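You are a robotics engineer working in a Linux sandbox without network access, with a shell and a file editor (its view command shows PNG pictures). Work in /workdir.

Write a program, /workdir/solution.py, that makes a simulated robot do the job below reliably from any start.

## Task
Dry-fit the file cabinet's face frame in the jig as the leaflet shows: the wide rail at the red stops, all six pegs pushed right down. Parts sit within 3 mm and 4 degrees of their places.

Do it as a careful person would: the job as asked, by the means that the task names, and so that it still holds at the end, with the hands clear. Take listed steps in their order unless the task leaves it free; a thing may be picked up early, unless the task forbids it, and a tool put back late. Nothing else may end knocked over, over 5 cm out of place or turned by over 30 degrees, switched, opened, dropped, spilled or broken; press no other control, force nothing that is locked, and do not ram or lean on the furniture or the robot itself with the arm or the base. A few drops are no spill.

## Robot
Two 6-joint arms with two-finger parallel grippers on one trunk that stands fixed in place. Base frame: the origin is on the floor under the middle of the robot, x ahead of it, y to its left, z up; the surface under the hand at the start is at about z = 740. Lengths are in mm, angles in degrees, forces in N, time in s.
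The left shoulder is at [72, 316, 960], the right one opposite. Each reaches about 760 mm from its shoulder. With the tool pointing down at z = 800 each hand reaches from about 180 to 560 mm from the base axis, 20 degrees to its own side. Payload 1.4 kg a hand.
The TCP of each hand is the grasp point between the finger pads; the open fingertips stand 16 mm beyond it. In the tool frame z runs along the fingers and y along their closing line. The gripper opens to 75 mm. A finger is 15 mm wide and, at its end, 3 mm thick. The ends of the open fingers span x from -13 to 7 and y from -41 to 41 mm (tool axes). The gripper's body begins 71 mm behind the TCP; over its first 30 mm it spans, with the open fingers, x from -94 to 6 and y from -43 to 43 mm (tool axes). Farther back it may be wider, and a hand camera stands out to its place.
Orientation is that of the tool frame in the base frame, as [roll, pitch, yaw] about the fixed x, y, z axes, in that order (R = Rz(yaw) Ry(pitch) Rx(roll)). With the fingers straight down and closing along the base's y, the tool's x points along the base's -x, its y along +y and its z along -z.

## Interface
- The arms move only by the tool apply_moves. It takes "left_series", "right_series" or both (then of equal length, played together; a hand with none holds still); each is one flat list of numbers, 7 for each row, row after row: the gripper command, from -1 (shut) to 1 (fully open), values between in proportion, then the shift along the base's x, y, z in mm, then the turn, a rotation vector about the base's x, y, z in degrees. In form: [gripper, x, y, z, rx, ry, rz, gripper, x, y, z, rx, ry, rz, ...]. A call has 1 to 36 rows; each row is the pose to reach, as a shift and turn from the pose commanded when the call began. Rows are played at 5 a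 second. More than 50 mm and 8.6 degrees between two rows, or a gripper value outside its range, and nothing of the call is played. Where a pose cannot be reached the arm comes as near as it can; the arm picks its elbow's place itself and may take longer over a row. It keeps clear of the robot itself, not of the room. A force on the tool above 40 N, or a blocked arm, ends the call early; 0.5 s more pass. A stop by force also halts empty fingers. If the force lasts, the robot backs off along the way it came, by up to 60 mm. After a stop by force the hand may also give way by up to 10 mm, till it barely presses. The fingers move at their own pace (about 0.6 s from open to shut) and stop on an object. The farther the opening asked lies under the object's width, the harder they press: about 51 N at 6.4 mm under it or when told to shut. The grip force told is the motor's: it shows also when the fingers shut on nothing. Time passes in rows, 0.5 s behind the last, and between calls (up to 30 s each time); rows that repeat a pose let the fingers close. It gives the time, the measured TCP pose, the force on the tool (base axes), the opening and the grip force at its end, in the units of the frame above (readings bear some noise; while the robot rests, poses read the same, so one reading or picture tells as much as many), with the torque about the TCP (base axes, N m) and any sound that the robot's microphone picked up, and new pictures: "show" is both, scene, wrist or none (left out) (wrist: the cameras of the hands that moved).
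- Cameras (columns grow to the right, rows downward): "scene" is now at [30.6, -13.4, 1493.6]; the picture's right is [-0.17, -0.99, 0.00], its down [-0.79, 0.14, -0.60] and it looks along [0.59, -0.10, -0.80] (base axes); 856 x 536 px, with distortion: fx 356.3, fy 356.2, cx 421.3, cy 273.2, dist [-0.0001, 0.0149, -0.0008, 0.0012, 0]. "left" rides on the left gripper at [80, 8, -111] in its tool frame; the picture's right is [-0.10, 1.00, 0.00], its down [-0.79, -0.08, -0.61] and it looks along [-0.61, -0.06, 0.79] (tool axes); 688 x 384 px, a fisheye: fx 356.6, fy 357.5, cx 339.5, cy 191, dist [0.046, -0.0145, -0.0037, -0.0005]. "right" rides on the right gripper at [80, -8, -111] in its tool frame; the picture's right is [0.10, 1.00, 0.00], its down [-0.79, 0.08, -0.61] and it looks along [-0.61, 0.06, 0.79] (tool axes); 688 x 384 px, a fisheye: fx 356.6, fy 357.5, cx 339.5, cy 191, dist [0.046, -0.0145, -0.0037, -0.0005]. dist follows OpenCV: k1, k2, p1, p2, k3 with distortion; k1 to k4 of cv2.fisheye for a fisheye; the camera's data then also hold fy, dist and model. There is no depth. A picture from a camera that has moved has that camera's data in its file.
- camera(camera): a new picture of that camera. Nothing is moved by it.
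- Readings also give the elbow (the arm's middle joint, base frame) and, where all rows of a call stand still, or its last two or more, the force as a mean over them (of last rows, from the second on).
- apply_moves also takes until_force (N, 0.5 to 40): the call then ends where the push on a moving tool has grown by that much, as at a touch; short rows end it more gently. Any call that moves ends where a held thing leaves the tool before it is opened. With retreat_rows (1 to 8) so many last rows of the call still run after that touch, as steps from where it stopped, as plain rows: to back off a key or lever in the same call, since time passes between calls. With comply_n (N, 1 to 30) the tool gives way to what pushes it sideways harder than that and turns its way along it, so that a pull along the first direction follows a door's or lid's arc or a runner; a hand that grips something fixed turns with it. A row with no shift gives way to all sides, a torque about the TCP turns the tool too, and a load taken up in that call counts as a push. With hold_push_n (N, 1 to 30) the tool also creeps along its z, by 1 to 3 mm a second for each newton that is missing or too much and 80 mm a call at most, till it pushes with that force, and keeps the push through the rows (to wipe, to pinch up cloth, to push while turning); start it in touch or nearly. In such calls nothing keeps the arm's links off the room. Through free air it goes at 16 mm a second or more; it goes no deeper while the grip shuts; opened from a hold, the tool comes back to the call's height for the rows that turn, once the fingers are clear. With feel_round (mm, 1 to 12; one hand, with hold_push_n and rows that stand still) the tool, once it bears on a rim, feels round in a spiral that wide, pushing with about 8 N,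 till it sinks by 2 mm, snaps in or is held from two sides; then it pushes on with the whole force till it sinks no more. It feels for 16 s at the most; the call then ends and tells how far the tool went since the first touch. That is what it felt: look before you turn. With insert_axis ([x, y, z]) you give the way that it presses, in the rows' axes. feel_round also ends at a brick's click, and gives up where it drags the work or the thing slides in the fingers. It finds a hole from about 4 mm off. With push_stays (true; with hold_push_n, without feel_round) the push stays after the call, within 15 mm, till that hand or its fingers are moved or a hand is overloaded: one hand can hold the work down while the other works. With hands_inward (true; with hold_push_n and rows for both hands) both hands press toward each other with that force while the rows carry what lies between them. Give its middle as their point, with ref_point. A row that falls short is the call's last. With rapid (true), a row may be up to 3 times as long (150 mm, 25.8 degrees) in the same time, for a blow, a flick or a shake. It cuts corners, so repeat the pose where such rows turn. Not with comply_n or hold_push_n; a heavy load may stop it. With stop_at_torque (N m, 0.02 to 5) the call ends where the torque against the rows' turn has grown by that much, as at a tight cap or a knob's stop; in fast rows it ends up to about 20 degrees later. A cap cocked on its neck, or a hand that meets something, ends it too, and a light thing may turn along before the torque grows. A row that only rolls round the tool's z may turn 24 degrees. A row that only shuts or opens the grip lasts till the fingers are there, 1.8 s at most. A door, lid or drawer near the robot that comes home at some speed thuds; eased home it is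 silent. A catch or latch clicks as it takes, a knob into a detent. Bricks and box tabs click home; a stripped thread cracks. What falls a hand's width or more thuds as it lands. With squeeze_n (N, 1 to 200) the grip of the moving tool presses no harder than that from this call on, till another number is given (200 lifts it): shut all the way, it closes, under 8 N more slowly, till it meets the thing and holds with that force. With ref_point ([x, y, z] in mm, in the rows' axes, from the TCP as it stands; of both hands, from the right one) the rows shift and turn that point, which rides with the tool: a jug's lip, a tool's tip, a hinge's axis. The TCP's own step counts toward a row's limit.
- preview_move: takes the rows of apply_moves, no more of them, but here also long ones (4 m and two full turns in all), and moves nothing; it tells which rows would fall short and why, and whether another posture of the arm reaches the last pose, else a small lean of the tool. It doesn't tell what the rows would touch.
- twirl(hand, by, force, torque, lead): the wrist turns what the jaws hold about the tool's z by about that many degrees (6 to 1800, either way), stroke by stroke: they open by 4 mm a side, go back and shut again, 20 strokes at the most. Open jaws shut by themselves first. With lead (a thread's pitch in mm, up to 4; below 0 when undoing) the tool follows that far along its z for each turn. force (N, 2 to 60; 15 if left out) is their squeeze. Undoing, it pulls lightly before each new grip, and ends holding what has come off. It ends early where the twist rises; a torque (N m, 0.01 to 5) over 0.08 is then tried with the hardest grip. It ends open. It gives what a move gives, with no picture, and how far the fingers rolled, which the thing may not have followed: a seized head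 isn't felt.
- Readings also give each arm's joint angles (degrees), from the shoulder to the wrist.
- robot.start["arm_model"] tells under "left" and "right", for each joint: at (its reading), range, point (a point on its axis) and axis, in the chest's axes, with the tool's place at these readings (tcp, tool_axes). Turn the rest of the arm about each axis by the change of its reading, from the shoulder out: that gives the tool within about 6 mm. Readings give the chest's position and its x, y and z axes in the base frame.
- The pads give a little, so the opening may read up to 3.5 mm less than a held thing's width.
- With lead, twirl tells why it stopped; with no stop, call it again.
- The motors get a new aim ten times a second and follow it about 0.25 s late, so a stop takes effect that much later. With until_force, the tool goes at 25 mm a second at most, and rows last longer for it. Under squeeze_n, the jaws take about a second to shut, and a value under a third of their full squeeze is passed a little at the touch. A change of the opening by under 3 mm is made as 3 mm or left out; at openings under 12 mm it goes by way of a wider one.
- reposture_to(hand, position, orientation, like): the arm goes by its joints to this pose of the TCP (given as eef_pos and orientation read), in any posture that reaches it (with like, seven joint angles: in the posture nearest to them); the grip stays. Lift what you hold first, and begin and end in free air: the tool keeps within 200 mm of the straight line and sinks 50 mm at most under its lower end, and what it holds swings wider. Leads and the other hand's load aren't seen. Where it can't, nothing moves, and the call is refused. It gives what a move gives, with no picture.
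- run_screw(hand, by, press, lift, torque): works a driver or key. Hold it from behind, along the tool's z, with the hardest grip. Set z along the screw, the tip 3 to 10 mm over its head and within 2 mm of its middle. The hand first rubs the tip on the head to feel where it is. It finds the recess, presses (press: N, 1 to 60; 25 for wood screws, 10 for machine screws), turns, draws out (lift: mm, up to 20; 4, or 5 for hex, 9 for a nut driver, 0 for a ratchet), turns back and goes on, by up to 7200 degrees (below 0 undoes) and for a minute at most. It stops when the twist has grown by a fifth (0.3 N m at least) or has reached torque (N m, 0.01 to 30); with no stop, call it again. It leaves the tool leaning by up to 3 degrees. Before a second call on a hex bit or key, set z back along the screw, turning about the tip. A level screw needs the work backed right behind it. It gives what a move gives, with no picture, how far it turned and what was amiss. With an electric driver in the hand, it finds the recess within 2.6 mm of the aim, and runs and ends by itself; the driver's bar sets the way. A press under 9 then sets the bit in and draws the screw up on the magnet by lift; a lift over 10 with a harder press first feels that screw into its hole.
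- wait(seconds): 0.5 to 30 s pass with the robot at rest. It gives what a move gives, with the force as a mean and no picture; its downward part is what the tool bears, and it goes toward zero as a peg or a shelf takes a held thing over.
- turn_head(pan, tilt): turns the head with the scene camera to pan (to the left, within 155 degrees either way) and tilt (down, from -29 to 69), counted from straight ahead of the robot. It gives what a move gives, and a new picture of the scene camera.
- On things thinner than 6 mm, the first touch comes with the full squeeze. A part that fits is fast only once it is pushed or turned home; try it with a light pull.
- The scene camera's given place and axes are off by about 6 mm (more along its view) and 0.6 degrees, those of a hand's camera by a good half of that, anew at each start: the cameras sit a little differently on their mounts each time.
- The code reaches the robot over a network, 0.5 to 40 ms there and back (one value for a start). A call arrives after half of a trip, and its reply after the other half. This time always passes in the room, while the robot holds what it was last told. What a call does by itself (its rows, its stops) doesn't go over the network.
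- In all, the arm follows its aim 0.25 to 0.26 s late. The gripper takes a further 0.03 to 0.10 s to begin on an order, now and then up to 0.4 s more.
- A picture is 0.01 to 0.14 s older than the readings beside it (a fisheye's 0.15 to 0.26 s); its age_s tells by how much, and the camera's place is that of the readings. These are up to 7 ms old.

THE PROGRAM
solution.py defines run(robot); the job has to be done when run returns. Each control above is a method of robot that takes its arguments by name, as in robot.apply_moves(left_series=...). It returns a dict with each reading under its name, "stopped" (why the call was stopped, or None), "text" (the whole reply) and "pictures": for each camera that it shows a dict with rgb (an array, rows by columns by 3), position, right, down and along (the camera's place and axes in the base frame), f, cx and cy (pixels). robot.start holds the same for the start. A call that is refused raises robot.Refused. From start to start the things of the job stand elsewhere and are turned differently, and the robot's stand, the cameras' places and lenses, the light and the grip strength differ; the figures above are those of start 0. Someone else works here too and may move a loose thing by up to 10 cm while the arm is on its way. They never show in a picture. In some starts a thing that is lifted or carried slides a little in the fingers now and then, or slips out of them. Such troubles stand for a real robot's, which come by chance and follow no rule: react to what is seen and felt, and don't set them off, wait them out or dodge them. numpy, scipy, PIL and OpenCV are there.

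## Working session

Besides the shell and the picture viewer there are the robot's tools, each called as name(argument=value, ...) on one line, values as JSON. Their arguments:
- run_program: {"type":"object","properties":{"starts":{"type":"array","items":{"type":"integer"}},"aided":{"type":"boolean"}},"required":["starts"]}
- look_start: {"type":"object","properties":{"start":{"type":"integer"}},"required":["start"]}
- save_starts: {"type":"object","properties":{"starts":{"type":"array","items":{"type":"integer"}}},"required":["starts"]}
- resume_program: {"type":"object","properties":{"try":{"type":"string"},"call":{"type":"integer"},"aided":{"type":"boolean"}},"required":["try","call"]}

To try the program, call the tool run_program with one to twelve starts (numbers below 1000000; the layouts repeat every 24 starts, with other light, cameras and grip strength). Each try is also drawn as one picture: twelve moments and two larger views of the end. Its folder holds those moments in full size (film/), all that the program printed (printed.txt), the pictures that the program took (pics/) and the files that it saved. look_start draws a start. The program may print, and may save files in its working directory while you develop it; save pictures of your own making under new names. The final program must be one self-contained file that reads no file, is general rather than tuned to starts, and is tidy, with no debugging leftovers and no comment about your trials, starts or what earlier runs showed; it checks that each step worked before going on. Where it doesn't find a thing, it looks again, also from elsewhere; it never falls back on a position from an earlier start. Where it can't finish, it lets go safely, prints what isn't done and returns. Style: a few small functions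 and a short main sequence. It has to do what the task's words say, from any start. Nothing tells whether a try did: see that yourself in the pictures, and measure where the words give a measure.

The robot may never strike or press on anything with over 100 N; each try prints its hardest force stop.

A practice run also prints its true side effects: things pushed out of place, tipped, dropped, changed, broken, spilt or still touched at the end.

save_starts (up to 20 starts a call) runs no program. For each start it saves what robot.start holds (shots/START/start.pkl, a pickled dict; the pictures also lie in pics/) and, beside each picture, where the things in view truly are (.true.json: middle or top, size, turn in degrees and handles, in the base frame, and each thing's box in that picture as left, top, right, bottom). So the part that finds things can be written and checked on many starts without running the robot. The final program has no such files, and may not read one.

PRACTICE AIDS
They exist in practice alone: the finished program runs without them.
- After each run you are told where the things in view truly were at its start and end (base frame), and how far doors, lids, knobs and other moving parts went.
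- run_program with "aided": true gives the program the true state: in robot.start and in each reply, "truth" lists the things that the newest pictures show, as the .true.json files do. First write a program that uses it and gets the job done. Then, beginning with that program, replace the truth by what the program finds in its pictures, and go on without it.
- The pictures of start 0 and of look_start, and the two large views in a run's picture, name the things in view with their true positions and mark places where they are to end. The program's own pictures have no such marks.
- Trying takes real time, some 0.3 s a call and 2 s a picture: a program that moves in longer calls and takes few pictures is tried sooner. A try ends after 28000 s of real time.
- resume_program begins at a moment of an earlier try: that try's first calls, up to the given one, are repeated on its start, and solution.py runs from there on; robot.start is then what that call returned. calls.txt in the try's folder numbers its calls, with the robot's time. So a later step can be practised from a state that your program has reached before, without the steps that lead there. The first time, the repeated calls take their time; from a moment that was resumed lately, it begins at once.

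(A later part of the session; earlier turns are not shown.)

```bash
cd /workdir; cat src/d_* src/e_* src/f_*
```

```text
# ---------------------------------------------------------------- finding things

CELL = 3.0
GRID = np.moveaxis(np.mgrid[60:930:CELL, -810:810:CELL], 0, -1)


def colours(view):
    """Warmth (red over blue), redness (red and blue over green) and brightness of each pixel."""
    red, green, blue = np.moveaxis(np.log(cv2.GaussianBlur(view.rgb.astype(np.float32), (0, 0), 0.7) + 10), 2, 0)
    return np.dstack([red - blue, red + blue - 2 * green, red])


def board_colour(view, jig, bodies):
    """The colour of the jig's board in this picture; all other colours are counted from it."""
    spots = apply(jig.pose, [(x, y, 0) for x in range(-140, 141, 20) for y in range(-260, 261, 20)])
    return np.median(sample(colours(view), view.project(spots[view.sees(spots, bodies)])), 0)


def from_above(view, image, z):
    """An image laid out on the grid at this height."""
    return sample(np.float32(image), view.project(np.dstack([GRID, np.full(GRID.shape[:2], z)])))


def find_jig(view):
    """The jig, by its two red stops. Also sets the view's pose right."""
    red = np.uint8(from_above(view, colours(view)[..., 1] > 0.4, TABLE + BOARD + STOP) > 0.5)
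    _, _, sizes, centres = cv2.connectedComponentsWithStats(red)
    spots = GRID[0, 0] + CELL * centres[1:, ::-1][sizes[1:, 4] > 25]
    told = view.pose
    for a, b in itertools.permutations(spots, 2):
        if abs(norm(a - b) - 2 * STILE_X) < 40:
            jig, view.pose = make_jig(), told
            jig.pose = pose(*(a + b) / 2, TABLE + BOARD, np.degrees(np.arctan2(*(a - b)[::-1]))) @ pose(y=-256.5)
            fit([view], [jig], [own_slack(jig, [10, 10, 0, 0, 0, 1.5])], 2, [PLATE])
            slack = own_slack(view, [5, 5, 8, 0.5, 0.5, 0.5], jig.pose)
            if fit([view], [jig], [slack], 2, [PLATE])[jig][0] > 0.7:
                fit([view], [PLATE], [Slack([view, jig], np.diag([8, 0, 0, 0, 0, 0.5])[:, [0, 5]])], 2)
                return jig
    view.pose = told
    return None


def find_leaflet(view, jig):
    """The leaflet as an obstacle, by the lower corners of its white face; else all the room behind the jig."""
    warmth, _, light = np.moveaxis(colours(view) - view.tint, 2, 0)
    white = np.uint8(from_above(view, (light > 0.1) & (np.abs(warmth + 0.43) < 0.13), TABLE) > 0.5)
    _, labels, sizes, _ = cv2.connectedComponentsWithStats(white)
    at, half = jig.pose @ pose(235, z=-BOARD), 300
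    for label in 1 + np.nonzero(sizes[1:, 4] > 500)[0]:
        cells = GRID[labels == label]
        a, b = (cells[np.argmax(cells @ way)] for way in ([-1, 0.3], [-1, -0.3]))
        if abs(norm(a - b) - 420) < 25 and abs(a[1] + b[1] - 2 * jig.pose[1, 3]) < 400:
            at, half = pose(*(a + b) / 2, TABLE, np.degrees(np.arctan2(*(a - b)[::-1])) - 90), norm(a - b) / 2 + 3
    return Body("leaflet", [(0, 200, -half, half, 0, 300)], [], at @ pose(pitch=27))


def best_oblongs(plan, length, width, count):
    """Poses of the oblongs of this size that stand out best in a plan of values from -1 to 1."""
    rows, columns = np.nonzero(cv2.blur(plan, (5, 5)) > 0.7)
    if not len(rows):
        return []
    inside = [(u * length / 2, v * width / 4, 0) for u in np.linspace(-0.97, 0.97, 21) for v in (-1, 1)]
    around = [(u * length / 2, v * (width / 2 + 6), 0) for u in np.linspace(-1, 1, 7) for v in (-1, 1)]
    around += [(u * (length / 2 + 6), 0, 0) for u in (-1, 1)]
    rng, found = np.random.default_rng(0), []

    def scores(guesses):
        cells = (apply(pose(*guesses.T[:2], 0, guesses[:, 2]), inside + around)[..., :2] - GRID[0, 0]) / CELL
        within, beside = np.split(sample(plan, cells[..., ::-1]), [len(inside)], 1)
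        return np.minimum(within, 2 * within).mean(1) - 0.6 * np.maximum(beside, 0).mean(1)

    picks = rng.integers(len(rows), size=20000)
    guesses = np.c_[GRID[rows[picks], columns[picks]], rng.uniform(-90, 90, len(picks))]
    rated = scores(guesses)
    while len(found) < count and rated.max() > 0.15:
        best = guesses[rated.argmax()]
        for scale in (1, 0.5, 0.25, 0.12):
            near = pose(*best[:2], 0, best[2]) @ pose(*(rng.normal(size=(3, 400)) * scale * [[40], [5], [0]]))
            near = np.vstack([best, np.c_[near[:, :2, 3], best[2] + rng.normal(size=400) * scale * 2]])
            best = near[scores(near).argmax()]
        found.append(pose(*best[:2], TABLE, best[2]))
        local = apply(inv(found[-1]), guesses * [1, 1, 0])
        rated[(np.abs(local[:, 0]) < length / 2) & (np.abs(local[:, 1]) < width / 2 + 5)] = 0
    return found


def floor_under(spots, bodies):
    """The height of what lies at each of these places (n, 2)."""
    floor = np.full(len(spots), TABLE)
    for body in bodies:
        local = apply(inv(body.pose), np.c_[spots, np.full(len(spots), body.pose[2, 3])])
        for low, high in zip(body.low, body.high):
            inside = ((local[:, :2] > low[:2]) & (local[:, :2] < high[:2])).all(1)
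            floor[inside] = np.maximum(floor[inside], body.pose[2, 3] + high[2])
    return floor


def at_rest(bar, level, bodies):
    """The pose that a bar settles into when it is let down from a level one."""
    under = np.array([(x, y, low[2]) for low, high in zip(bar.low, bar.high)
                      for x in np.linspace(low[0], high[0], 50) for y in (low[1], 0, high[1])])
    floor = floor_under(apply(level, under)[:, :2], [body for body in bodies if body is not PLATE]) - under[:, 2]
    z, *slopes = linprog([1, 0, 0], -np.c_[np.ones(len(under)), under[:, :2]], -floor, bounds=(None, None)).x
    return raised(level, z - level[2, 3]) @ pose(0, 0, 0, 0, *np.degrees(np.arctan(slopes)) * [-1, 1])


def wood_plan(view, piece, known):
    """A plan of where a picture has the colour of the bars, or of the holder: 1 if so, -1 if not, 0 if it cannot tell."""
    warmth, redness, light = np.moveaxis(colours(view) - view.tint, 2, 0)
    if piece.name == "holder":
        wood = (np.abs(warmth) < 0.25) & (light < 0.05)
    else:
        wood = (warmth > -0.4) & (warmth + redness < -0.1) & (light > -0.5)
    values = np.int16(np.where(wood, 1, -1) * view.clear)
    for body in known:
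        if body.name != "jig" or piece.name == "holder":
            view.paint(values, body, 0)
    return from_above(view, values, TABLE + THICK)


def lying_guesses(eye, bar, oblong, known):
    """Guesses (pose, sigmas) for a bar that the eye sees as this oblong: flat on the table or board, or at rest on other things."""
    flat, slanted = [], []
    for floor in TABLE + np.array([0, BOARD, BOARD + THICK]):
        rise = floor + 0.7 * bar.high[:, 2].max() - TABLE - THICK
        level = pose(*(eye - oblong[:3, 3])[:2] * rise / (eye[2] - TABLE - THICK), floor - TABLE) @ oblong
        rest = at_rest(bar, level, known)
        if floor_under(level[None, :2, 3], [body for body in known if body.name == "jig"]) == floor:
            flat.append((level, [12, 6, 0, 0, 0, 1]))
        if abs(rest[2, 3] - floor) < 11 and (floor > TABLE + BOARD or not np.allclose(rest, level, atol=1e-3)):
            slanted.append((rest, [12, 6, 4, 5, 1, 1.5]))
    return flat + slanted


def bar_fits(views, bar, known):
    """(merit, name, quarter, pose) for each way that a bar may lie in the first of the views."""
    eye, fits = views[0].pose[:3, 3], []
    oblongs = best_oblongs(wood_plan(views[0], bar, known), 2 * bar.high[0, 0], 38, 5)
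    oblongs += [] if bar.last is None else [pose(*bar.last[:2, 3], TABLE, yaw_of(bar.last))]
    for oblong, quarter in itertools.product(oblongs, range(1 if bar.last is None else 4)):
        bar.lay(quarter)
        guesses = [guess for turn in ((0, 180) if bar.name == "stile" else (0,))
                   for guess in lying_guesses(eye, bar, oblong @ pose(yaw=turn), known)]
        share, found = best_fit(views, bar, guesses, known)
        if share > 0.66:
            fits.append((share - 0.03 * (quarter > 0) - 0.03 * (found[2, 2] < 0.99999), bar.name, quarter, found))
    bar.pose = None
    return fits


def find_bars(views, lost, known):
    """Set the poses of lost bars. Where several explain the same wood, the one that fits best gets it."""
    fits = [entry for bar in {bar.name: bar for bar in lost}.values() for entry in bar_fits(views, bar, known)]
    placed = [body for body in known if isinstance(body, Bar)]
    for merit, name, quarter, found in sorted(fits, key=lambda entry: -entry[0]):
        bar = next((bar for bar in lost if bar.name == name and bar.pose is None), None)
        axis = apply(found, [(x, 0, LAP) for x in range(-160, 161, 40)])
        if bar and all(np.median(other.distance(axis)) > 10 for other in placed):
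            bar.lay(quarter)
            bar.pose = found
            placed.append(bar)
            log("find_bar", name, merit, quarter, twist(np.eye(4), found), "rivals", [(n[:4], q, round(float(m), 2)) for m, n, q, f in fits if norm(f[:3, 3] - found[:3, 3]) < 60])


def find_holder(view, holder, known):
    oblongs = best_oblongs(wood_plan(view, holder, known), 2 * holder.high[0, 0], holder.width, 5)
    share, found = best_fit([view], holder, [(oblong, [12, 5, 0, 0, 0, 1]) for oblong in oblongs], known)
    log("find_holder", share)
    holder.pose = found if share > 0.66 else None


def peg_marks(view):
    """1 where a picture has the pegs' colour, -1 where it has not, 0 where it cannot tell."""
    warmth, redness, _ = np.moveaxis(colours(view) - view.tint, 2, 0)
    walnut = (warmth > -0.3) & (cv2.blur(redness, (3, 3)) > 0.085) & (cv2.dilate(redness, np.ones((5, 5))) < 0.4)
    return np.where(walnut, 1, -1).astype(np.float32) * view.clear


def strike_out(peg, views, marks):
    """Clear the marks that a known peg accounts for."""
    for view, mark in zip(views, marks):
        for x, y in ((7, 0), (0, 7), (5, 5), (5, -5)):
            view.fill(mark, apply(peg.pose, [(x, y, 21), (-x, -y, 21), (-x, -y, -21), (x, y, -21)]), 0)


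def peg_guesses(views, marks, known, sockets, area):
    """Poses that a peg may have, in a socket, standing or lying, and how much each kind is favoured."""
    spots = GRID[area]
    seeds = [sample(mark, view.project(np.c_[spots, np.full(len(spots), TABLE + z)])) > 0.5
             for view, mark in zip(views, marks) for z in (6, 20, 38)]
    spots = spots[np.any(seeds, 0)]
    floor = floor_under(spots, [body for body in known if body is not PLATE])
    lying = pose(*spots.T[..., None], floor[:, None] + PEG_RADIUS, np.arange(0, 180, 15), 90).reshape(-1, 4, 4)
    standing = pose(*spots.T, floor + PEG_LENGTH / 2)
    return np.concatenate([sockets, standing, lying]), np.repeat([0.2, 0.1, 0], [len(sockets), len(standing), len(lying)])


def find_pegs(views, known, sockets, area, count):
    """Up to so many further pegs in the sockets (poses) or in an area of the grid, the surest first."""
    marks, found = [peg_marks(view) for view in views], []
    for peg in (body for body in known if body.name == "peg"):
        strike_out(peg, views, marks)
    guesses, liking = peg_guesses(views, marks, known, sockets, area)
    axes = apply(guesses, [(0, 0, z) for z in np.linspace(-17, 17, 6)])
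    likely = sum(sample(mark, view.project(axes[:, 2:5])) for view, mark in zip(views, marks)).sum(1) > 0
    guesses, liking, axes = guesses[likely], liking[likely], axes[likely]
    pixels = [view.project(axes) for view in views]
    shown = [view.sees(axes.reshape(-1, 3), known).reshape(axes.shape[:2]) for view in views]
    for _ in range(40 if len(guesses) else 0):
        score = sum(sample(*pair) * seen for *pair, seen in zip(marks, pixels, shown)).sum(1) / (sum(shown).sum(1) + 3)
        best = np.argmax(score + liking)
        if score[best] + liking[best] < 0.35 or len(found) == count:
            break
        peg = Peg(guesses[best])
        share, amount = fit(views, [peg], [own_slack(peg, [2.5, 2.5, 0.5, 0, 0, 8], pose(*peg.pose[:3, 3]))], 1, known + found)[peg]
        log("  peg?", peg.pose[:3, 3], peg.pose[2, 2], score[best], share, amount)
        if share > 0.6 and amount > 4:
            found.append(peg)
            strike_out(peg, views, marks)
        liking[norm(guesses[:, :2, 3] - guesses[best, :2, 3], axis=1) < (10 if peg in found else 5)] = -9
    return found


# ---------------------------------------------------------------- one arm

# How far the readings may be off: joints, the arm's stand, the tool's seat, and a rest that fades as the arm moves.
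DOUBT = np.repeat([2.0, 2.0, 12.0, 1.0, 2.0, 0.6, 1.5, 0.25], 3)
STIFFNESS = np.repeat([80.0, 10.0], 3) / 3.283  # N m per radian, as N mm per square degree
FREE, CARRYING, CAREFUL = (32, 5), (18, 3.5), (7, 2)


class Hand:
    """An arm. Poses are true ones, as the cameras see them; `read` and `aim` are in the motors' terms."""

    def __init__(self, robot, name):
        self.robot, self.name, self.side = robot, name, SIDE[name]
        self.mount = self.sight = self.held = self.hold = self.read = None
        self.forget()
        self.note(robot.start)
        self.aim, self.gap, self.sag = self.read, self.opening, np.zeros(6)

    def forget(self):
        self.error, self.doubt, self.tint = np.zeros(len(DOUBT)), np.diag(DOUBT ** 2), None

    def effect(self, read):
        """The twist that each of the errors gives to the tool, at one reading or a stack of them."""
        out = np.zeros(read.shape[:-2] + (6, len(DOUBT)))
        out[..., :6] = jacobian(self.side, joint_angles(self.side, read)[0])
        out[..., 6:12] = out[..., 18:] = np.eye(6)
        out[..., :3, 9:12] = np.radians(np.cross(read[..., None, :3, 3] - [60, 300 * self.side, 960], np.eye(3)))
        out[..., :3, 12:15] = out[..., 3:, 15:18] = read[..., :3, :3]
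        return out

    def as_read(self, tool):
        """What the motors read when the tool is truly here."""
        return twisted(tool, -self.effect(twisted(tool, -self.effect(tool) @ self.error)) @ self.error)

    def bent(self, read, force=(0, 0, 0)):
        """The aim that makes the tool, standing at this reading, carry its load and exert a force."""
        q, force = joint_angles(self.side, read)[0], force + UP * (self.held.weight if self.held else 0)
        return joint_frames(self.side, q + (force[..., None] * jacobian(self.side, q)[..., :3, :]).sum(-2) / STIFFNESS)[-1]

    def note(self, reply):
        """Take in the readings of a reply."""
        read = pose(*reply[self.name + "_eef_pos"], *reply[self.name + "_orientation"][::-1])
        if self.read is not None:
            keep = np.ones(len(DOUBT))
            keep[-6:] = np.exp(-0.01 - norm(twist(self.read, read) * [1, 1, 1, 4, 4, 4]) / 300)
            self.error, self.doubt = self.error * keep, self.doubt * np.outer(keep, keep) + np.diag((1 - keep ** 2) * DOUBT ** 2)
        self.read, self.opening = read, reply[self.name + "_gripper_width"]
        self.pose = twisted(read, self.effect(read) @ self.error)
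        if self.held:
            self.held.pose = self.pose @ self.hold

    def slack(self, view):
        """How far the hand, with its camera and its load, may be from where it is thought to be."""
        effect = self.effect(self.read)
        things = [self, view] + [self.held] * bool(self.held)
        return Slack(things, np.linalg.cholesky(effect @ self.doubt @ effect.T))

    def learn(self, slack):
        """A Kalman step on the errors, after a fit has moved the hand."""
        effect = self.effect(self.read)
        before, after = slack.basis @ slack.basis.T, slack.basis @ slack.spread @ slack.basis.T
        gain = self.doubt @ effect.T @ inv(before)
        self.error = self.error + gain @ (twist(self.read, self.pose) - effect @ self.error)
        self.doubt = self.doubt - gain @ (before - after) @ gain.T

    def picture(self):
        """A picture of this hand's camera. The first one also shows how the camera sits to the fingers."""
        self.note(self.robot.wait(seconds=0.5))
        view = View(self.robot.camera(camera=self.name)["pictures"][self.name])
        if self.mount is None:
            fingers = make_fingers(self.opening, self.read)
            if fit([view], [fingers], [own_slack(fingers, [3, 3, 3, 0.3, 0.3, 0.3])], 2)[fingers][0] < 0.8:
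                raise Trouble(f"the {self.name} fingers do not stand out in their picture")
            self.mount, self.sight = inv(fingers.pose) @ view.pose, view
        view.pose, view.tint = self.pose @ self.mount, self.tint
        view.mask_gripper(self.pose, self.opening)
        return view

    def play(self, aims):
        """Send one row for each aim, kept within the arm's range; raises Trouble if the robot stops on its own."""
        aims = joint_frames(self.side, np.clip(joint_angles(self.side, np.array(aims))[0], *LIMITS))[-1]
        for first in range(0, len(aims), 34):
            part = aims[first:first + 34]
            rows = np.c_[np.full(len(part), np.clip(self.gap / 37.5 - 1, -1, 1)), twist(self.aim, part)]
            try:
                reply = self.robot.apply_moves(**{self.name + "_series": rows.ravel().tolist()})
            except self.robot.Refused as refusal:
                raise Trouble(f"a move of the {self.name} arm was refused: {refusal}") from refusal
            self.note(reply)
            stop = reply["stopped"] or ("out of reach" in reply["text"] and "a pose is out of reach")
            self.aim = self.read if stop else part[-1]
            log(self.name[0], len(rows), "lag", twist(part[-1], self.read), "F", np.array(reply[self.name + "_ft_force"]), self.opening, self.pose[:3, 3].round())
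            if stop:
                log("STOP", reply["text"][:700])
                raise Trouble(f"the {self.name} arm stopped: {stop}")

    def move(self, goals, pace=CAREFUL):
        """Go through these poses along straight lines."""
        self.play(in_steps([self.aim, *self.bent(self.as_read(np.array(goals)))], *pace))

    def miss(self, goal):
        return twist(self.pose, goal)

    def creep(self, goal, step, way=-UP):
        """Advance along a way in short steps, each making up for what friction left of the last.

        Tells whether the goal was reached; it gives up where something bears a few newtons."""
        start = twist(self.read, self.aim)[:3] @ way
        for _ in range(int(abs(self.miss(goal)[:3] @ way) / step) + 5):
            miss = self.miss(goal)
            ahead = miss[:3] @ way
            if (ahead < 1 and norm(miss[:3] - ahead * way) < 1.5) or twist(self.read, self.aim)[:3] @ way > start + 22:
                break
            change = np.r_[0.8 * (miss[:3] - ahead * way) + np.clip(ahead, 0, step) * way, 0.6 * miss[3:]]
            self.play(in_steps([self.aim, twisted(self.aim, change)], *CAREFUL))
        self.sag = twist(self.bent(self.read), self.aim)
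        return self.miss(goal)[:3] @ way < 4

    def press(self, goal, forces):
        """Go for a pose, and beyond it so as to exert these forces there, one after the other."""
        read, skin = twisted(self.as_read(goal), self.sag), gripper_points(self.opening)
        aims = self.bent(read, np.linspace(1, 0, 9)[:, None, None] * np.array(forces, float))
        room = np.minimum(PLATE.distance(apply(aims, skin)).min(-1), 9)
        self.play(in_steps([self.aim, *aims[room.argmax(0), np.arange(len(forces))]], 9, 2.5))

    def grip(self, gap):
        self.gap = gap
        self.play([self.aim] * 2)


# ---------------------------------------------------------------- what is on the table

class Bench:
    """The robot's two hands, and the things before it as last seen; what is lost has no pose."""

    def __init__(self, robot):
        self.robot, self.hands = robot, [Hand(robot, name) for name in SIDE]
        self.holder, self.bars, self.pegs = make_holder(), make_bars(), [Peg(None) for _ in range(6)]
        self.jig = self.head = self.tint = None
        self.around, self.views, self.surveys = list(ROOM), [], itertools.count()

    def things(self, *but):
        known = [PLATE, self.jig, self.holder, *self.bars, *self.pegs]
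        return [thing for thing in known if thing and thing.pose is not None and thing not in but]

    def obstacles(self, *but):
        return self.things(*but) + self.around

    def picture(self):
        """A picture of the scene camera, without what the arms cover. The first one has to show the jig."""
        view = View(self.robot.camera(camera="scene")["pictures"]["scene"])
        if self.jig is None:
            self.jig = find_jig(view)
            if self.jig is None:
                raise Trouble("the jig is not in sight")
            view.tint = board_colour(view, self.jig, [PLATE])
            self.head, self.tint = view.pose, view.tint
            self.around += [find_leaflet(view, self.jig), Body("next table", [(-400, 500, -1200, -720, 0, 140)], [], self.jig.pose)]
        view.pose, view.tint = self.head, self.tint
        for hand in self.hands:
            view.mask_arm(hand)
        return view

    def locate(self, hand, view, slack, anchors):
        """Move a hand and its view to where the picture shows them to be among the anchors."""
        unsure = np.trace((slack.basis @ slack.basis.T)[3:, 3:]) > 4
        best, found = -1, slack.x
        for start in np.random.default_rng(0).normal(size=(8, 6)) * np.linspace(0, 1, 8)[:, None]:
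            slack.step(start - slack.x)
            shares, amounts = np.transpose(list(fit([view], anchors, [slack], 3 if unsure else 1, self.things(*anchors)).values()))
            share = (shares @ amounts + 10) / (amounts.sum() + 10)
            if share > best + 0.03:
                best, found = share, slack.x
            if best > 0.7:
                break
        slack.step(found - slack.x)
        log("  anchors", best, amounts.sum(), "restarted" * bool(start.any()))
        if best < 0.5:
            show([view], self.things(PLATE))
            hand.forget()
            raise Trouble(f"the {hand.name} camera does not show what was expected")

    def look(self, hand, target=None, leeways=(), also=()):
        """Set right, by a hand's camera and any other views, where that hand and the things in sight are.

        The target may be off by any of the leeways (sigmas); raises Trouble if it is not there."""
        view = hand.picture()
        slack, bodies = hand.slack(view), self.things(PLATE, hand.held, target)
        self.locate(hand, view, slack, bodies)
        views, missing = [view, *also], False
        slacks = [slack] + [own_slack(thing, [0.7, 0.7, 0, 0, 0, 0.15], pose(*thing.pose[:3, 3])) for thing in bodies if thing is not self.jig]
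        if target:
            was, held = target.pose, target is hand.held
            axes = hand.pose if held else pose(*was[:3, 3], yaw_of(was))
            share, found = best_fit(views if held else [view], target, [(was, sigmas) for sigmas in leeways], self.things(target), axes)
            log("  target", share, found is not None and twist(was, found))
            if share > (0.42 if held or target.name == "peg" else 0.66):
                target.pose = found
                bodies.append(target)
                slacks.append(own_slack(target, leeways[0], axes))
            else:
                target.pose, missing = was, not PLATE.hides(view.pose[:3, 3], was[None, :3, 3])[0]
        shares = fit(views, bodies, slacks, 0, [PLATE])
        hand.learn(slack)
        if hand.held:
            hand.hold = inv(hand.pose) @ hand.held.pose
        if hand.tint is None:
            hand.tint = view.tint = board_colour(view, self.jig, self.things(self.jig))
        log("look", hand.name, twist(hand.read, hand.pose), " ".join(f"{t.name[:6]}{'*' * (t is target)} {s[0]:.2f}/{s[1]:.0f}" for t, s in shares.items() if s[1] > 3))
        show(views, self.things(PLATE))
        self.views = [view] if target else self.views + [view]
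        if missing:
            if target is not hand.held:
                target.lose()
            raise Trouble(f"the {target.name} is not where it was")
        return view
```

```bash
cd /workdir; cat src/g_* src/h_*
```

```text
# ---------------------------------------------------------------- planning

MARGINS = {"table": 1.0, "jig": 1.0, "plate": 7.0, "leaflet": 10.0, "peg": 6.0}
ROOM = [Body("table", [(0, 1000, -1000, 1000, 500, TABLE)], [], pose()),
        Body("trunk", [(-200, 115, -360, 360, 860, 1500)], [], pose())]
HOVER, BEARABLE = 40.0, 5.0


def ramp(room, least, ample):
    """A cost: 0 where there is ample room, 1 at the least that will do, steeply more below."""
    return np.maximum((ample - room) / (ample - least), 0) ** 3


def strain(hand, reads):
    """What it costs to be near a joint's limit or at full stretch."""
    q, stretch = joint_angles(hand.side, reads)
    return ramp(np.minimum(q - LIMITS[0], LIMITS[1] - q), 4, 22).sum(-1) + ramp(REACH - stretch, 0, 64)


def crowding(points, bodies, span=5.0):
    """What it costs for clouds of points (..., n, 3) to be near these bodies."""
    x, y, z = np.moveaxis(points, -1, 0).copy()
    cost = 0
    for body in bodies:
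        least, skin = MARGINS.get(body.name, 3.0), apply(body.pose, body.skin())
        low, high = skin.min(0) - least - span, skin.max(0) + least + span
        near = (z < high[2]) & (x > low[0]) & (x < high[0]) & (y > low[1]) & (y < high[1])
        room = np.full(near.shape, np.inf)
        room[near] = body.distance(points[near])
        cost = cost + ramp(room.min(-1), least, least + span)
    return cost


def hindrance(bench, hand, tools, gap, but=None, push=0.0):
    """What it costs to see each of these tool poses from above, to come down to it, and to push down there."""
    cost = np.full(tools.shape[:-2], np.inf)
    fair = (tools[..., 2, 2] < -0.1) & (strain(hand, tools) < 12)
    if fair.any():
        skin, reads = gripper_points(gap), hand.as_read(tools[fair])
        reads = np.stack([raised(reads, HOVER), reads, hand.bent(reads, -push * UP)])
        hidden = PLATE.hides((raised(tools[fair], HOVER) @ hand.mount)[:, :3, 3], tools[fair][:, :3, 3] - [12, 0, 20])
        cost[fair] = (strain(hand, reads).max(0) + crowding(apply(reads, skin), [PLATE]).max(0)
                      + crowding(apply(tools[fair], skin), bench.obstacles(but)) + 0.5 * hidden)
    return cost


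def grasps(thing):
    """Tool poses in a thing's axes, as [turn that leaves it alike, grasp], and what each grasp costs."""
    if thing.name == "peg":
        tilts = np.array([-45, -40, -30, -20, -10, 0, 10, 20, 30, 40, 45, 50, 55])
        shallow = tilts < -35
        tools = tool_pose(0, 0, 12 - 2 * shallow, 0, tilts) @ pose(1 - 4 * shallow, 0, -8 - 6 * shallow)
        turns = pose(yaw=np.arange(0, 360, 10), pitch=[[0], [180]]).reshape(-1, 1, 4, 4)
        return turns @ tools, 0.2 * (tilts / 45) ** 2 + 0.3 * shallow
    offset, heading, tilt = (a.ravel() for a in np.meshgrid(np.arange(-60, 61, 20), (0, 180), np.arange(-30, 46, 15)))
    tips = thing.high[:, 2].max() - (10.5 if thing.quarter else 14.5)
    height = tips + 16 * np.cos(np.radians(tilt)) + 6 * np.abs(np.sin(np.radians(tilt)))
    turns = pose(yaw=[[0]] if thing.name == "stile" or thing.quarter % 2 else [[0], [180]])
    return turns @ tool_pose(offset, 0, height, heading, tilt), 0.4 * (offset / 60) ** 2 + 0.15 * ((tilt - 10) / 35) ** 2


def options(bench, thing, places):
    """For [hand, place, grasp]: the least cost of holding a thing there, and the tool's pose for it."""
    tools, costs = grasps(thing)
    tools = places[:, None, None] @ tools
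    costs = np.array([hindrance(bench, hand, tools, thing.width + 16, thing, 6) for hand in bench.hands]) + costs / 2
    return costs.min(2), np.take_along_axis(tools[None], costs.argmin(2)[:, :, None, :, None, None], 2)[:, :, 0]


def resting_places(bench, thing, count):
    """Free places where a thing can be put down to be taken anew: on the jig's board, a rail across the stiles."""
    x, y, yaw = np.random.default_rng(0).uniform([-130, -150, -180], [130, 150, 180], (3000, 3)).T
    places, beneath = pose(x, y, -thing.low[:, 2].min(), yaw), [bench.jig]
    if "rail" in thing.name:
        places, beneath = pose(0, 50 + 0.6 * y[:40], THICK, 180 * (yaw[:40] > 0)), beneath + bench.bars[:2]
    places = bench.jig.pose @ places
    free = crowding(apply(raised(places, 5.5), thing.skin()), bench.obstacles(thing), 0.1) == 0
    for height in (0, HOVER + 15):
        free &= crowding(apply(raised(places, height), thing.skin()), bench.obstacles(thing, *beneath), 10) == 0
    return places[free][:count]


def plan(bench, thing, goals, dislike):
    """The best way to bring a thing to one of the goals, or to a resting place on the way there.

    Gives the hand, the tool's pose for taking the thing, and where the thing is put."""
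    costs, tools = options(bench, thing, np.concatenate([thing.pose[None], goals]))
    there = costs[:, 1:] + dislike[:, None]
    if (costs[:, :1] + there).min() > 0.6:
        rests = resting_places(bench, thing, 25 if thing.name == "peg" else 120)
        midway, more = options(bench, thing, rests)
        onward = (midway + there.min(1, keepdims=True)).min((0, 2))
        there = np.concatenate([there, midway + onward[:, None] + 0.6], 1)
        tools, goals = np.concatenate([tools, more], 1), np.concatenate([goals, rests])
    total = costs[:, :1] + there
    side, place, grasp = np.unravel_index(total.argmin(), total.shape)
    take, put = tools[side, 0, grasp], tools[side, 1 + place, grasp]
    log("plan", thing.name, thing.pose[:3, 3], total.min(), side, "place", place, len(dislike), costs[side, 0, grasp], there[side, place, grasp], "to", goals[place][:3, 3], "tool", take[:3, 2], put[:3, 2])
    if total.min() > BEARABLE + thing.tries:
        raise Trouble(f"no hand can move the {thing.name} from where it is")
    thing.pose = take @ inv(put) @ goals[place]  # the same pose, but for a turn that leaves the thing alike
    return bench.hands[side], take, goals[place]


def route(bench, hand, goal):
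    """Poses that lead the hand and its load to the goal, low and clear of everything."""
    start, rng, bodies = hand.pose, np.random.default_rng(0), bench.obstacles(hand.held)
    skin = gripper_points(max(hand.gap, hand.opening))[::2]
    load = apply(hand.hold, hand.held.skin()) if hand.held else skin[:1]
    swing = np.degrees(np.arctan2(goal[1, 1], goal[0, 1]) - np.arctan2(start[1, 1], start[0, 1]))
    rest, along = twist(start, pose(yaw=-swing) @ goal) * [0, 0, 0, 1, 1, 1], np.linspace(0, 1, 41)
    blend = np.maximum(1 - np.abs(5 * along[:, None] - np.arange(6)), 0)

    def paths(knots):
        return twisted(twisted(start, np.outer(along, rest)), blend @ knots)

    def costs(knots):
        tools = paths(knots)
        reads = twisted(tools, twist(start, hand.read))
        cost = crowding(apply(tools, np.vstack([skin, load])), bodies, 25) + strain(hand, reads)
        length = norm(np.diff(knots, axis=1) * [1, 1, 5, 0, 0, 2], axis=2).sum(1)
        return (cost + cost ** 3)[:, 1:-1].mean(1) + (length - norm((knots[:, -1] * [1, 1, 5, 0, 0, 2]), axis=1)) / 4000

    def climb(tries):
        for spread in np.geomspace(100, 8, 20):
            rated = costs(tries)
            best = tries[rated.argmin()]
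            if rated.min() < 0.03:
                break
            change = rng.normal(size=(30, 6, 6)) * spread * [1, 1, 0.5, 0, 0, 0.25] * (rng.random((30, 6, 1)) < 0.5)
            change[:10, 2:] = change[:10, 1:2]
            change[0] = change[:, 0] = change[:, -1] = 0
            tries = best + change
        return rated.min(), best

    ends = [[*twist(start, goal)[:3], 0, 0, (swing + 180) % 360 - 180 + extra] for extra in (0, -360, 360)]
    found = []
    while len(found) < 6 and all(cost > 0.3 for cost, _ in found):
        found.append(climb(np.linspace(0, ends, 6).swapaxes(0, 1)))
    log("route", [round(float(c), 2) for c, _ in found])
    return paths(min(found, key=lambda pair: pair[0])[1])[2::2]


def easiest(bench, tools, gap, dislike, push=0.0):
    """The hand, and the number of one of these tool poses, that cost least and are soonest reached."""
    costs = np.array([hindrance(bench, hand, tools, gap, push=push) + dislike(hand)
                      + norm(twist(hand.pose, tools) * [1, 1, 1, 2, 2, 2], axis=1) / 2000 for hand in bench.hands])
    side, k = np.unravel_index(costs.argmin(), costs.shape)
    log("easiest", side, costs.min())
    return bench.hands[side], k


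def lookout(bench, points, distance, least_tilt):
    """The hand, and its pose, whose camera best sees these points from this far."""
    heading, tilt = (a.ravel() for a in np.meshgrid(np.arange(-180, 180, 15), np.arange(least_tilt, 31, 15)))
    tools = tool_pose(*points.mean(0), heading, tilt) @ pose(0.61 * distance - 80, 0, 111 - 0.79 * distance)

    def unseen(hand):
        eyes = tools @ hand.mount
        framed = sample(hand.sight.clear, hand.sight.project(apply(hand.sight.pose @ inv(eyes), points))) > 0.99
        return 3 * np.mean(~framed | [PLATE.hides(eye[:3, 3], points) for eye in eyes], 1) + ((tilt + 10) / 80) ** 2

    hand, k = easiest(bench, raised(tools, -20), 75, unseen)
    return hand, tools[k]


# ---------------------------------------------------------------- where the parts belong

def places(bench):
    """Name and pose of each part's place, in the leaflet's order."""
    jig = bench.jig.pose
    stiles = [("stile", jig @ pose(x, 0, 0, -90)) for x in (-STILE_X, STILE_X)]
    rails = [(rail.name, jig @ pose(y=y)) for rail, y in zip(bench.bars[2:], RAIL_Y)]
    pegs = []
    for name, place in rails:
        rail = part_at(bench, name, place)
        pegs += [("peg", (rail.pose if rail else place) @ pose(x, 0, PEG_LENGTH / 2)) for x in (STILE_X, -STILE_X)]
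    return stiles + rails + pegs


def part_at(bench, name, place):
    """The part that lies at or about a place, turned the right way."""
    for part in bench.things():
        if part.name == name and not part.quarter:
            lie = inv(place) @ part.pose
            aligned = {"stile": lie[0, 0], "peg": abs(lie[2, 2])}.get(name, abs(lie[0, 0])) > 0.99
            if aligned and norm(lie[:2, 3]) < (4 if name == "peg" else 22) and lie[2, 3] < 15:
                return part
    return None


def height_over(part, place):
    """How far the highest point of a part is above where it would be in its place."""
    return apply(part.pose, part.skin())[:, 2].max() - apply(place, part.skin())[:, 2].max()


def seated(part, place):
    return bool(part) and height_over(part, place) < 3.5 and norm(part.pose[:2, 3] - place[:2, 3]) < 3.5


def open_places(bench):
    return [(name, place) for name, place in places(bench) if not seated(part_at(bench, name, place), place)]


def loose_parts(bench, name):
    taken = [part_at(bench, *entry) for entry in places(bench)]
    return [part for part in bench.things(*taken) if part.name == name]


def stile_goals(jig, place):
    """A stile's place, then poses that lean on the inner stops for where the arm cannot hold it level."""
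    sign, roll = np.sign((inv(jig.pose) @ place)[0, 3]), np.array([0, 10, 15, 20, 25, 30])
    leaning = jig.pose @ pose(sign * 153, 0, STOP, -90, 0, sign * roll) @ pose(y=sign * 19)
    return np.concatenate([[place], leaning]), np.r_[0, 0.4 + roll / 60]


def tipping_goals(bench, bar):
    """Poses in which a bar stands on one long edge, so that it falls a quarter turn nearer to the right way up."""
    margin, sign = (a.ravel() for a in np.meshgrid([5, 9, 13], {1: [-1], 2: [-1, 1], 3: [1]}[bar.quarter]))
    roll = max(45, np.degrees(np.arctan2(bar.width, bar.high[:, 2].max()))) + margin
    edge = sign * bar.width / 2
    goals = resting_places(bench, bar, 40)[:, None] @ pose(0, -edge, 2, roll=sign * roll) @ pose(y=edge)
    return goals.reshape(-1, 4, 4), np.tile(20 / margin ** 2, len(goals))
```

```bash
cd /workdir; cat src/i_* src/j_*
```

```text
# ---------------------------------------------------------------- skills

PUSH = 2.5
IN_HAND = [3, 0.7, 2, 0.7, 3, 0.5], [10, 0.7, 5, 0.7, 8, 0.5]


def park(bench, hand):
    """Take a hand out of the way, and out of the scene camera's view."""
    goal = tool_pose(130, 540 * hand.side, 1000, 70 * hand.side)
    if norm(hand.miss(goal)) > 40:
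        hand.move(route(bench, hand, goal), FREE)


def travel(bench, hand, goal):
    park(bench, next(other for other in bench.hands if other is not hand))
    hand.move(route(bench, hand, goal), CARRYING if hand.held else FREE)


def inspect(bench, points, distance, least_tilt=-30):
    """Bring a hand's camera to where it sees these points; gives the hand."""
    hand, tool = lookout(bench, points, distance, least_tilt)
    hand.gap = 75
    travel(bench, hand, tool)
    return hand


def look_at(bench, hand, thing):
    """See exactly where a thing is, in the fingers or under them."""
    level = thing.pose[2, 2] ** 2 > 0.99999
    if thing is hand.held:
        leeways = IN_HAND
    elif thing.name == "peg":
        leeways = [2, 2, 0.5, 0, 0, 8 * (not level)], [5, 5, 2, 0, 0, 20 * (not level)]
    else:
        leeways = np.array([[2, 2, 3, 3, 0.7, 0.4], [8, 5, 4, 6, 1, 1.5]]) * ([1, 1, 0.2, 0, 0, 1] if level else 1)
    bench.look(hand, thing, leeways, [] if thing.name == "peg" else [bench.picture()])


def grasp(bench, hand, thing, tool):
    """Close the fingers on a thing, with the tool at this pose."""
    grip, hand.gap = inv(thing.pose) @ tool, thing.width + 16
    travel(bench, hand, raised(tool, HOVER))
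    look_at(bench, hand, thing)
    tool = thing.pose @ grip
    if not hand.creep(tool, 13):
        raise Trouble(f"something is in the way to the {thing.name}")
    hand.grip(0)
    log("gripped", hand.miss(tool), hand.opening)
    if not -4 < hand.opening - thing.width < 1.5:
        thing.lose()
        raise Trouble(f"the fingers did not close on the {thing.name}")
    off = twist(np.eye(4), inv(tool) @ hand.pose) * [1, 0, 1, 0, 1, 0]
    hand.held, hand.hold, thing.last = thing, inv(grip @ twisted(np.eye(4), off)), thing.pose


def carry(bench, hand, goal):
    """Lift the held thing, and bring it over its goal."""
    thing = hand.held
    height = min((HOVER, 15), key=lambda z: crowding(apply(raised(thing.pose, z + 15), thing.skin()), [PLATE]))
    hand.move([raised(hand.pose, height)])
    travel(bench, hand, raised(goal @ inv(hand.hold), HOVER + 10))
    hand.move([raised(goal @ inv(hand.hold), HOVER)])


def lower(hand, goal):
    """Set the held thing down on an open surface."""
    tool = goal @ inv(hand.hold)
    hand.creep(raised(tool, 4), 12)
    hand.press(tool, [-PUSH * UP])
    log("lowered", hand.miss(tool))


def tip_in(bench, hand, goal, side):
    """Start the held part into a tight place: tip it so that one edge dips in, slide that to the far wall, right it."""
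    thing, tool = hand.held, goal @ inv(hand.hold)
    entry, push, pull = (17, 4, 2.8) if thing.name == "peg" else (4, PUSH, 3.5)
    leans, across = side * np.array([10, -10, 5, -5]), tool[:3, 1] * [1, 1, 0] / norm(tool[:2, 1])
    ways = np.outer(np.sign(leans), across)
    edges = apply(goal, [(0, 0, thing.low[0, 2])]) + ways * thing.width / 2
    tipped = twisted(tool, np.c_[-ways * min(thing.width / 4, 5), np.outer(leans, np.cross(UP, across))], edges)
    costs = hindrance(bench, hand, raised(tipped, entry), thing.width, thing) + [0, 0.2, 0.6, 0.8]
    costs += strain(hand, hand.bent(hand.as_read(tipped), pull * ways))
    tipped, push, pull = tipped[costs.argmin()], -push * UP, pull * ways[costs.argmin()]
    log("tip", costs, pull)
    hand.move([raised(tipped, 35)])
    hand.creep(raised(tipped, 23), 7)
    log("  over", hand.miss(raised(tipped, 23)))
    hand.press(raised(tipped, entry), [push])
    log("  push", hand.miss(tipped))
    hand.press(raised(tipped, entry), [push + pull] * 2)
    log("  pull", hand.miss(tipped))
    hand.press(raised(tool, entry - 1), [push + pull, push + pull / 2])
    log("  up", hand.miss(tool))
    hand.press(raised(tool, max(entry - 8, 0)), [push] * 2)
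    log("  in", hand.miss(tool))
    return -hand.miss(tool)[2] < 12 and norm(hand.miss(tool)[:2]) < 8


def work_down(hand, goal):
    """Push the held part down while a growing sideways force swings round, till it is home."""
    tool, angles = goal @ inv(hand.hold), np.radians(np.arange(0, 360, 45))
    circle = np.r_[np.c_[np.cos(angles), np.sin(angles), 0 * angles], [0 * UP]]
    for swing, push in ((3, PUSH), (4, PUSH), (5, PUSH), (5, 6)):
        height = -hand.miss(tool)[2]
        if height < 1.5:
            break
        hand.press(raised(tool, max(height - 4, 0)), swing * circle - push * UP)
        log("  swing", swing, hand.miss(tool))
    hand.press(tool, [-8 * UP] * 2)
    log("  home", hand.miss(tool))
    return -hand.miss(tool)[2] < 0


def insert(bench, hand, goal):
    """Fit the held part into its place. A peg's distance from the camera is the least sure, so further tries vary that."""
    thing = hand.held
    for side, offset in ((1, 0), (-1, 3), (1, -3), (-1, 0)):
        look_at(bench, hand, thing)
        aim = pose(*np.cross(UP, hand.pose[:3, 1]) * offset * (thing.name == "peg")) @ goal
        if tip_in(bench, hand, aim, side) and (work_down(hand, aim) or thing.name == "peg"):
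            return
        hand.press(hand.pose, [0 * UP])
        hand.move([raised(hand.pose, 10), raised(goal @ inv(hand.hold), HOVER)])
    raise Trouble(f"the {thing.name} would not go in")


def let_go(hand):
    """Ease off, open the fingers, draw them out and lift them clear."""
    hand.held = None
    hand.press(hand.pose, [0 * UP])
    if hand.gap == 0:
        hand.grip(hand.opening + 18)
    out = UP - hand.pose[2, 1] * hand.pose[:3, 1]
    clear = pose(*25 * out / norm(out)) @ hand.pose
    hand.move([clear, raised(clear, HOVER - 15)])


def bring(bench, thing, goals, dislike):
    """Take a thing to the easiest of the goals, or to a resting place on the way there; the disliked goals are loose ones.

    Gives the hand if the thing got to a goal."""
    hand, tool, end = plan(bench, thing, goals, dislike)
    reached = np.all(goals == end, (1, 2))
    grasp(bench, hand, thing, tool)
    carry(bench, hand, end)
    snap(bench, "over")
    if np.any(reached & (dislike == 0)):
        insert(bench, hand, end)
    else:
        look_at(bench, hand, thing)
        lower(hand, end)
    let_go(hand)
    thing.pose = end
    tcmp(bench, thing)
    return hand if reached.any() else None


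def nudge(bench, stile, goal):
    """With shut fingertips, push a stile off the stop that it lies on."""
    lie = inv(goal) @ stile.pose
    aside = apply(lie, [(150, 0, 0), (-150, 0, 0)])[:, 1] + 0.6 * stile.width * lie[2, 1]
    if np.abs(aside).max() > 2.5:
        outward = np.array([0, np.sign(aside.sum()), 0])
        spot = outward * 19 + [-100 * np.diff(np.abs(aside))[0] / np.abs(aside).sum(), 0, 0]
    else:
        outward = np.array([np.sign(lie[2, 0]), 0, 0])
        spot = outward * 245
    way, end = -goal[:3, :3] @ outward, apply(goal, [spot])[0]
    gap = (end - apply(stile.pose, [spot])[0]) @ way + 8
    heading, tilt, height = (a.ravel() for a in np.meshgrid(np.arange(-180, 180, 15), np.arange(-30, 56, 10), (5, 8, 12)))
    tools = tool_pose(*end[:2], end[2] + height, heading, tilt) @ pose(-6 * np.sign(tilt), 0, -16)
    points = gripper_points(0)
    skin = apply(tools, points) - end
    front = np.where(skin[..., 2] < 28, skin @ way, -99).max(1)
    bearing = np.where((np.abs(skin[..., 2] - 13.5) < 3.5) & (points[:, 2] > -5), skin @ way, -99).max(1)
    starts = twisted(tools, np.outer(-front - gap, [*way, 0, 0, 0]))
    tools = twisted(tools, np.outer(3 * min(stile.tries, 4) - bearing, [*way, 0, 0, 0]))
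    hand, k = easiest(bench, starts, 0, lambda hand: (front - bearing) / 6 + strain(hand, hand.bent(hand.as_read(tools), 3 * way)))
    log("nudge", aside, way, gap, heading[k], tilt[k], height[k], front[k] - bearing[k])
    hand.gap = 0
    travel(bench, hand, raised(starts[k], HOVER))
    bench.look(hand)
    if hand.creep(starts[k], 13):
        hand.creep(tools[k], 4, way)
    log("nudged", hand.miss(tools[k]))
    hand.move([starts[k], raised(starts[k], HOVER)])


def examine(bench, bar, place):
    """See from near by how a bar lies about its place."""
    bar.pose = place
    hand = inspect(bench, apply(place, bar.skin()), 320)
    bar.lose()
    views = [bench.look(hand), bench.picture()]
    guesses = [(place @ pose(y=-roll / 2, z=abs(roll) / 3, roll=-roll), [2, 4, 4, 3, 1, 0.6]) for roll in (0, -12, 12)]
    share, found = best_fit(views, bar, guesses, bench.things(bar))
    log("examine", share, found is not None and twist(place, found))
    bar.pose = found if share > 0.66 else None
    show(views, bench.things(PLATE))
    if bar.pose is None:
        raise Trouble(f"the {bar.name} is not about its place")
    tcmp(bench, bar)
    if seated(bar, place):
        bar.pose = pose(*found[:2, 3], place[2, 3], yaw_of(found))


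def examine_peg(bench, hand, peg):
    """See how deep a peg sits in the hole under the hand; that takes a view from the side."""
    sight = (hand.pose @ hand.mount - peg.pose)[:3, 3]
    if sight[2] > 0.93 * norm(sight):
        hand = inspect(bench, apply(peg.pose, peg.skin()), 220, 0)
    view = bench.look(hand)
    hole = min((place for name, place in places(bench) if name == "peg"), key=lambda place: norm(place[:, 3] - peg.pose[:, 3]))
    guesses = [(raised(hole, height), [0.7, 0.7, 1.5, 1, 1, 0]) for height in (0, LAP, THICK)]
    share, peg.pose = best_fit([view], peg, guesses, bench.things(peg))
    log("examine peg", share, peg.pose is not None and twist(hole, peg.pose))
    if share < 0.5:
        peg.pose = hole
        peg.lose()
        raise Trouble("the peg is not in its hole")
    if height_over(peg, hole) < 5:
        peg.pose = hole


def recover(bench):
    """After a trouble: put down on the board what is still held, and lift the hands clear."""
    for hand in bench.hands:
        hand.note(bench.robot.wait(seconds=1))
        thing = hand.held
        if thing and hand.opening > thing.width - 5:
            spots = np.concatenate([resting_places(bench, thing, 300), [thing.last]])
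            goal = spots[hindrance(bench, hand, spots @ inv(hand.hold), thing.width + 16, thing).argmin()]
            with contextlib.suppress(Trouble):
                carry(bench, hand, goal)
            with contextlib.suppress(Trouble):
                lower(hand, raised(thing.pose, goal[2, 3] - thing.pose[2, 3]))
        if thing or hand.pose[2, 3] < TABLE + 70:
            with contextlib.suppress(Trouble):
                let_go(hand)
        if thing:
            thing.lose()
            bench.views = []


# ---------------------------------------------------------------- the job

HEAD_POSES = [(0, 60), (0, 52), (-12, 60), (12, 60)]


def find_lost(bench, view, *also):
    """Search the newest view for the lost bars, and all fresh views for the lost pegs."""
    find_bars([view, *also], [bar for bar in bench.bars if bar.pose is None], bench.things())
    if bench.holder.pose is None:
        find_holder(view, bench.holder, bench.things())
    lost = [peg for peg in bench.pegs if peg.pose is None]
    if lost and view.fisheye and bench.holder.pose is not None:
        sockets = [raised(place, z) for name, place in places(bench) if name == "peg" for z in (0, LAP)]
        sockets += list(bench.holder.pose @ pose(HOLDER_X, 0, 26))
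        area = (np.abs(GRID - bench.jig.pose[:2, 3] + [12, 0]) < [247, 640]).all(2)
        for peg, found in zip(lost, find_pegs(bench.views, bench.things(), np.array(sockets), area, len(lost))):
            peg.pose = found.pose


def survey(bench):
    """Check all the parts, and search for those that are not where they were: first there, then all over the table."""
    attempt = next(bench.surveys)
    for hand in bench.hands:
        park(bench, hand)
    if bench.jig is None:
        pan, tilt = HEAD_POSES[attempt % len(HEAD_POSES)]
        bench.robot.turn_head(pan=pan, tilt=tilt)
    scene, parts = bench.picture(), bench.bars + bench.pegs + [bench.holder]
    for piece in bench.things(PLATE, bench.jig, *bench.pegs):
        share, amount = agreement([scene], [piece], bench.things(piece))[piece]
        log("  in sight", piece.name, share, amount)
        if share < 0.5 and amount > 15:
            piece.lose()
    find_lost(bench, scene)
    show([scene], bench.things())
    bench.views = [view for view in bench.views[-1:] if view.fisheye] + [scene]
    for hand in bench.hands[::-1]:
        if hand.tint is None:
            hand.gap = 75
            travel(bench, hand, tool_pose(340, (250 - 50 * (attempt % 3)) * hand.side, 930, -10 * hand.side))
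            bench.look(hand)
    spots = [part.last[:2, 3] for part in parts if part.pose is None and part.last is not None]
    if bench.holder.pose is not None:
        spots += list(apply(bench.holder.pose, [(70, 20, 0), (-130, 20, 0)])[:, :2])
    spots += list(apply(bench.jig.pose, [(x, y, 0) for y in range(560, -561, -160) for x in (-140, 100)])[:, :2])
    for x, y in spots:
        if any(part.pose is None for part in parts):
            hand = inspect(bench, np.array([(x + u, y + v, TABLE) for u in (-80, 0, 80) for v in (-80, 0, 80)]), 300)
            find_lost(bench, bench.look(hand), scene)
    log("survey", [None if p.pose is None else p.pose[:3, 3].round() for p in parts])


def choose(bench, name, place):
    """The part to work on: the one about the place, else a loose one: first from the jig, then from the red stops outward."""
    at, red_end = part_at(bench, name, place), (bench.jig.pose @ pose(y=RAIL_Y[0]))[1, 3]

    def rank(part):
        off_jig = bench.jig.distance(apply(part.pose, part.skin())).min() > 2 and abs(part.pose[1, 3] - bench.jig.pose[1, 3]) > 270
        return part.tries // 4 * (name == "peg"), off_jig, abs(part.pose[1, 3] - red_end)

    part = at or min(loose_parts(bench, name), key=rank, default=None)
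    if part is None or part.tries > 15:
        raise Trouble(f"there is no {name} left to try")
    part.tries += 1
    return part, bool(at)


def fit_bar(bench, name, place):
    bar, near = choose(bench, name, place)
    goals, dislike = stile_goals(bench.jig, place) if name == "stile" else (place[None], np.zeros(1))
    if bar.quarter:
        if bring(bench, bar, *tipping_goals(bench, bar)):
            bar.lose()
            survey(bench)
    elif near and name == "stile" and bar.tries % 5:
        nudge(bench, bar, place)
        examine(bench, bar, place)
    elif bring(bench, bar, goals, dislike):
        examine(bench, bar, place)


def fit_peg(bench, holes):
    holes = sorted(holes, key=lambda hole: not part_at(bench, "peg", hole))
    peg, near = choose(bench, "peg", holes[0])
    if near:
        hand, tool, hole = plan(bench, peg, holes[0][None], np.zeros(1))
        grasp(bench, hand, peg, tool)
        work_down(hand, hole)
        let_go(hand)
        peg.pose = hole
    else:
        hand = bring(bench, peg, np.array(holes), np.zeros(len(holes)))
    if hand:
        examine_peg(bench, hand, peg)


def assemble(bench):
    while todo := open_places(bench):
        log("TODO", len(todo), "call", bench.robot.n)
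        if todo[0][0] == "peg":
            fit_peg(bench, [place for _, place in todo])
        else:
            fit_bar(bench, *todo[0])


def run(robot):
    robot = Spy(robot)
    bench = Bench(robot)
    for _ in range(20):
        try:
            survey(bench)
            if not open_places(bench):
                break
            assemble(bench)
        except Trouble as trouble:
            log("TROUBLE", trouble, "call", robot.n)
            print("Starting over with a new look:", trouble)
            recover(bench)
    for hand in bench.hands:
        with contextlib.suppress(Trouble):
            park(bench, hand)
    left = [name for name, _ in open_places(bench)] if bench.jig else ["all parts"]
    print("Not in place: " + ", ".join(left) if left else "The face frame is fitted and pegged.")
```

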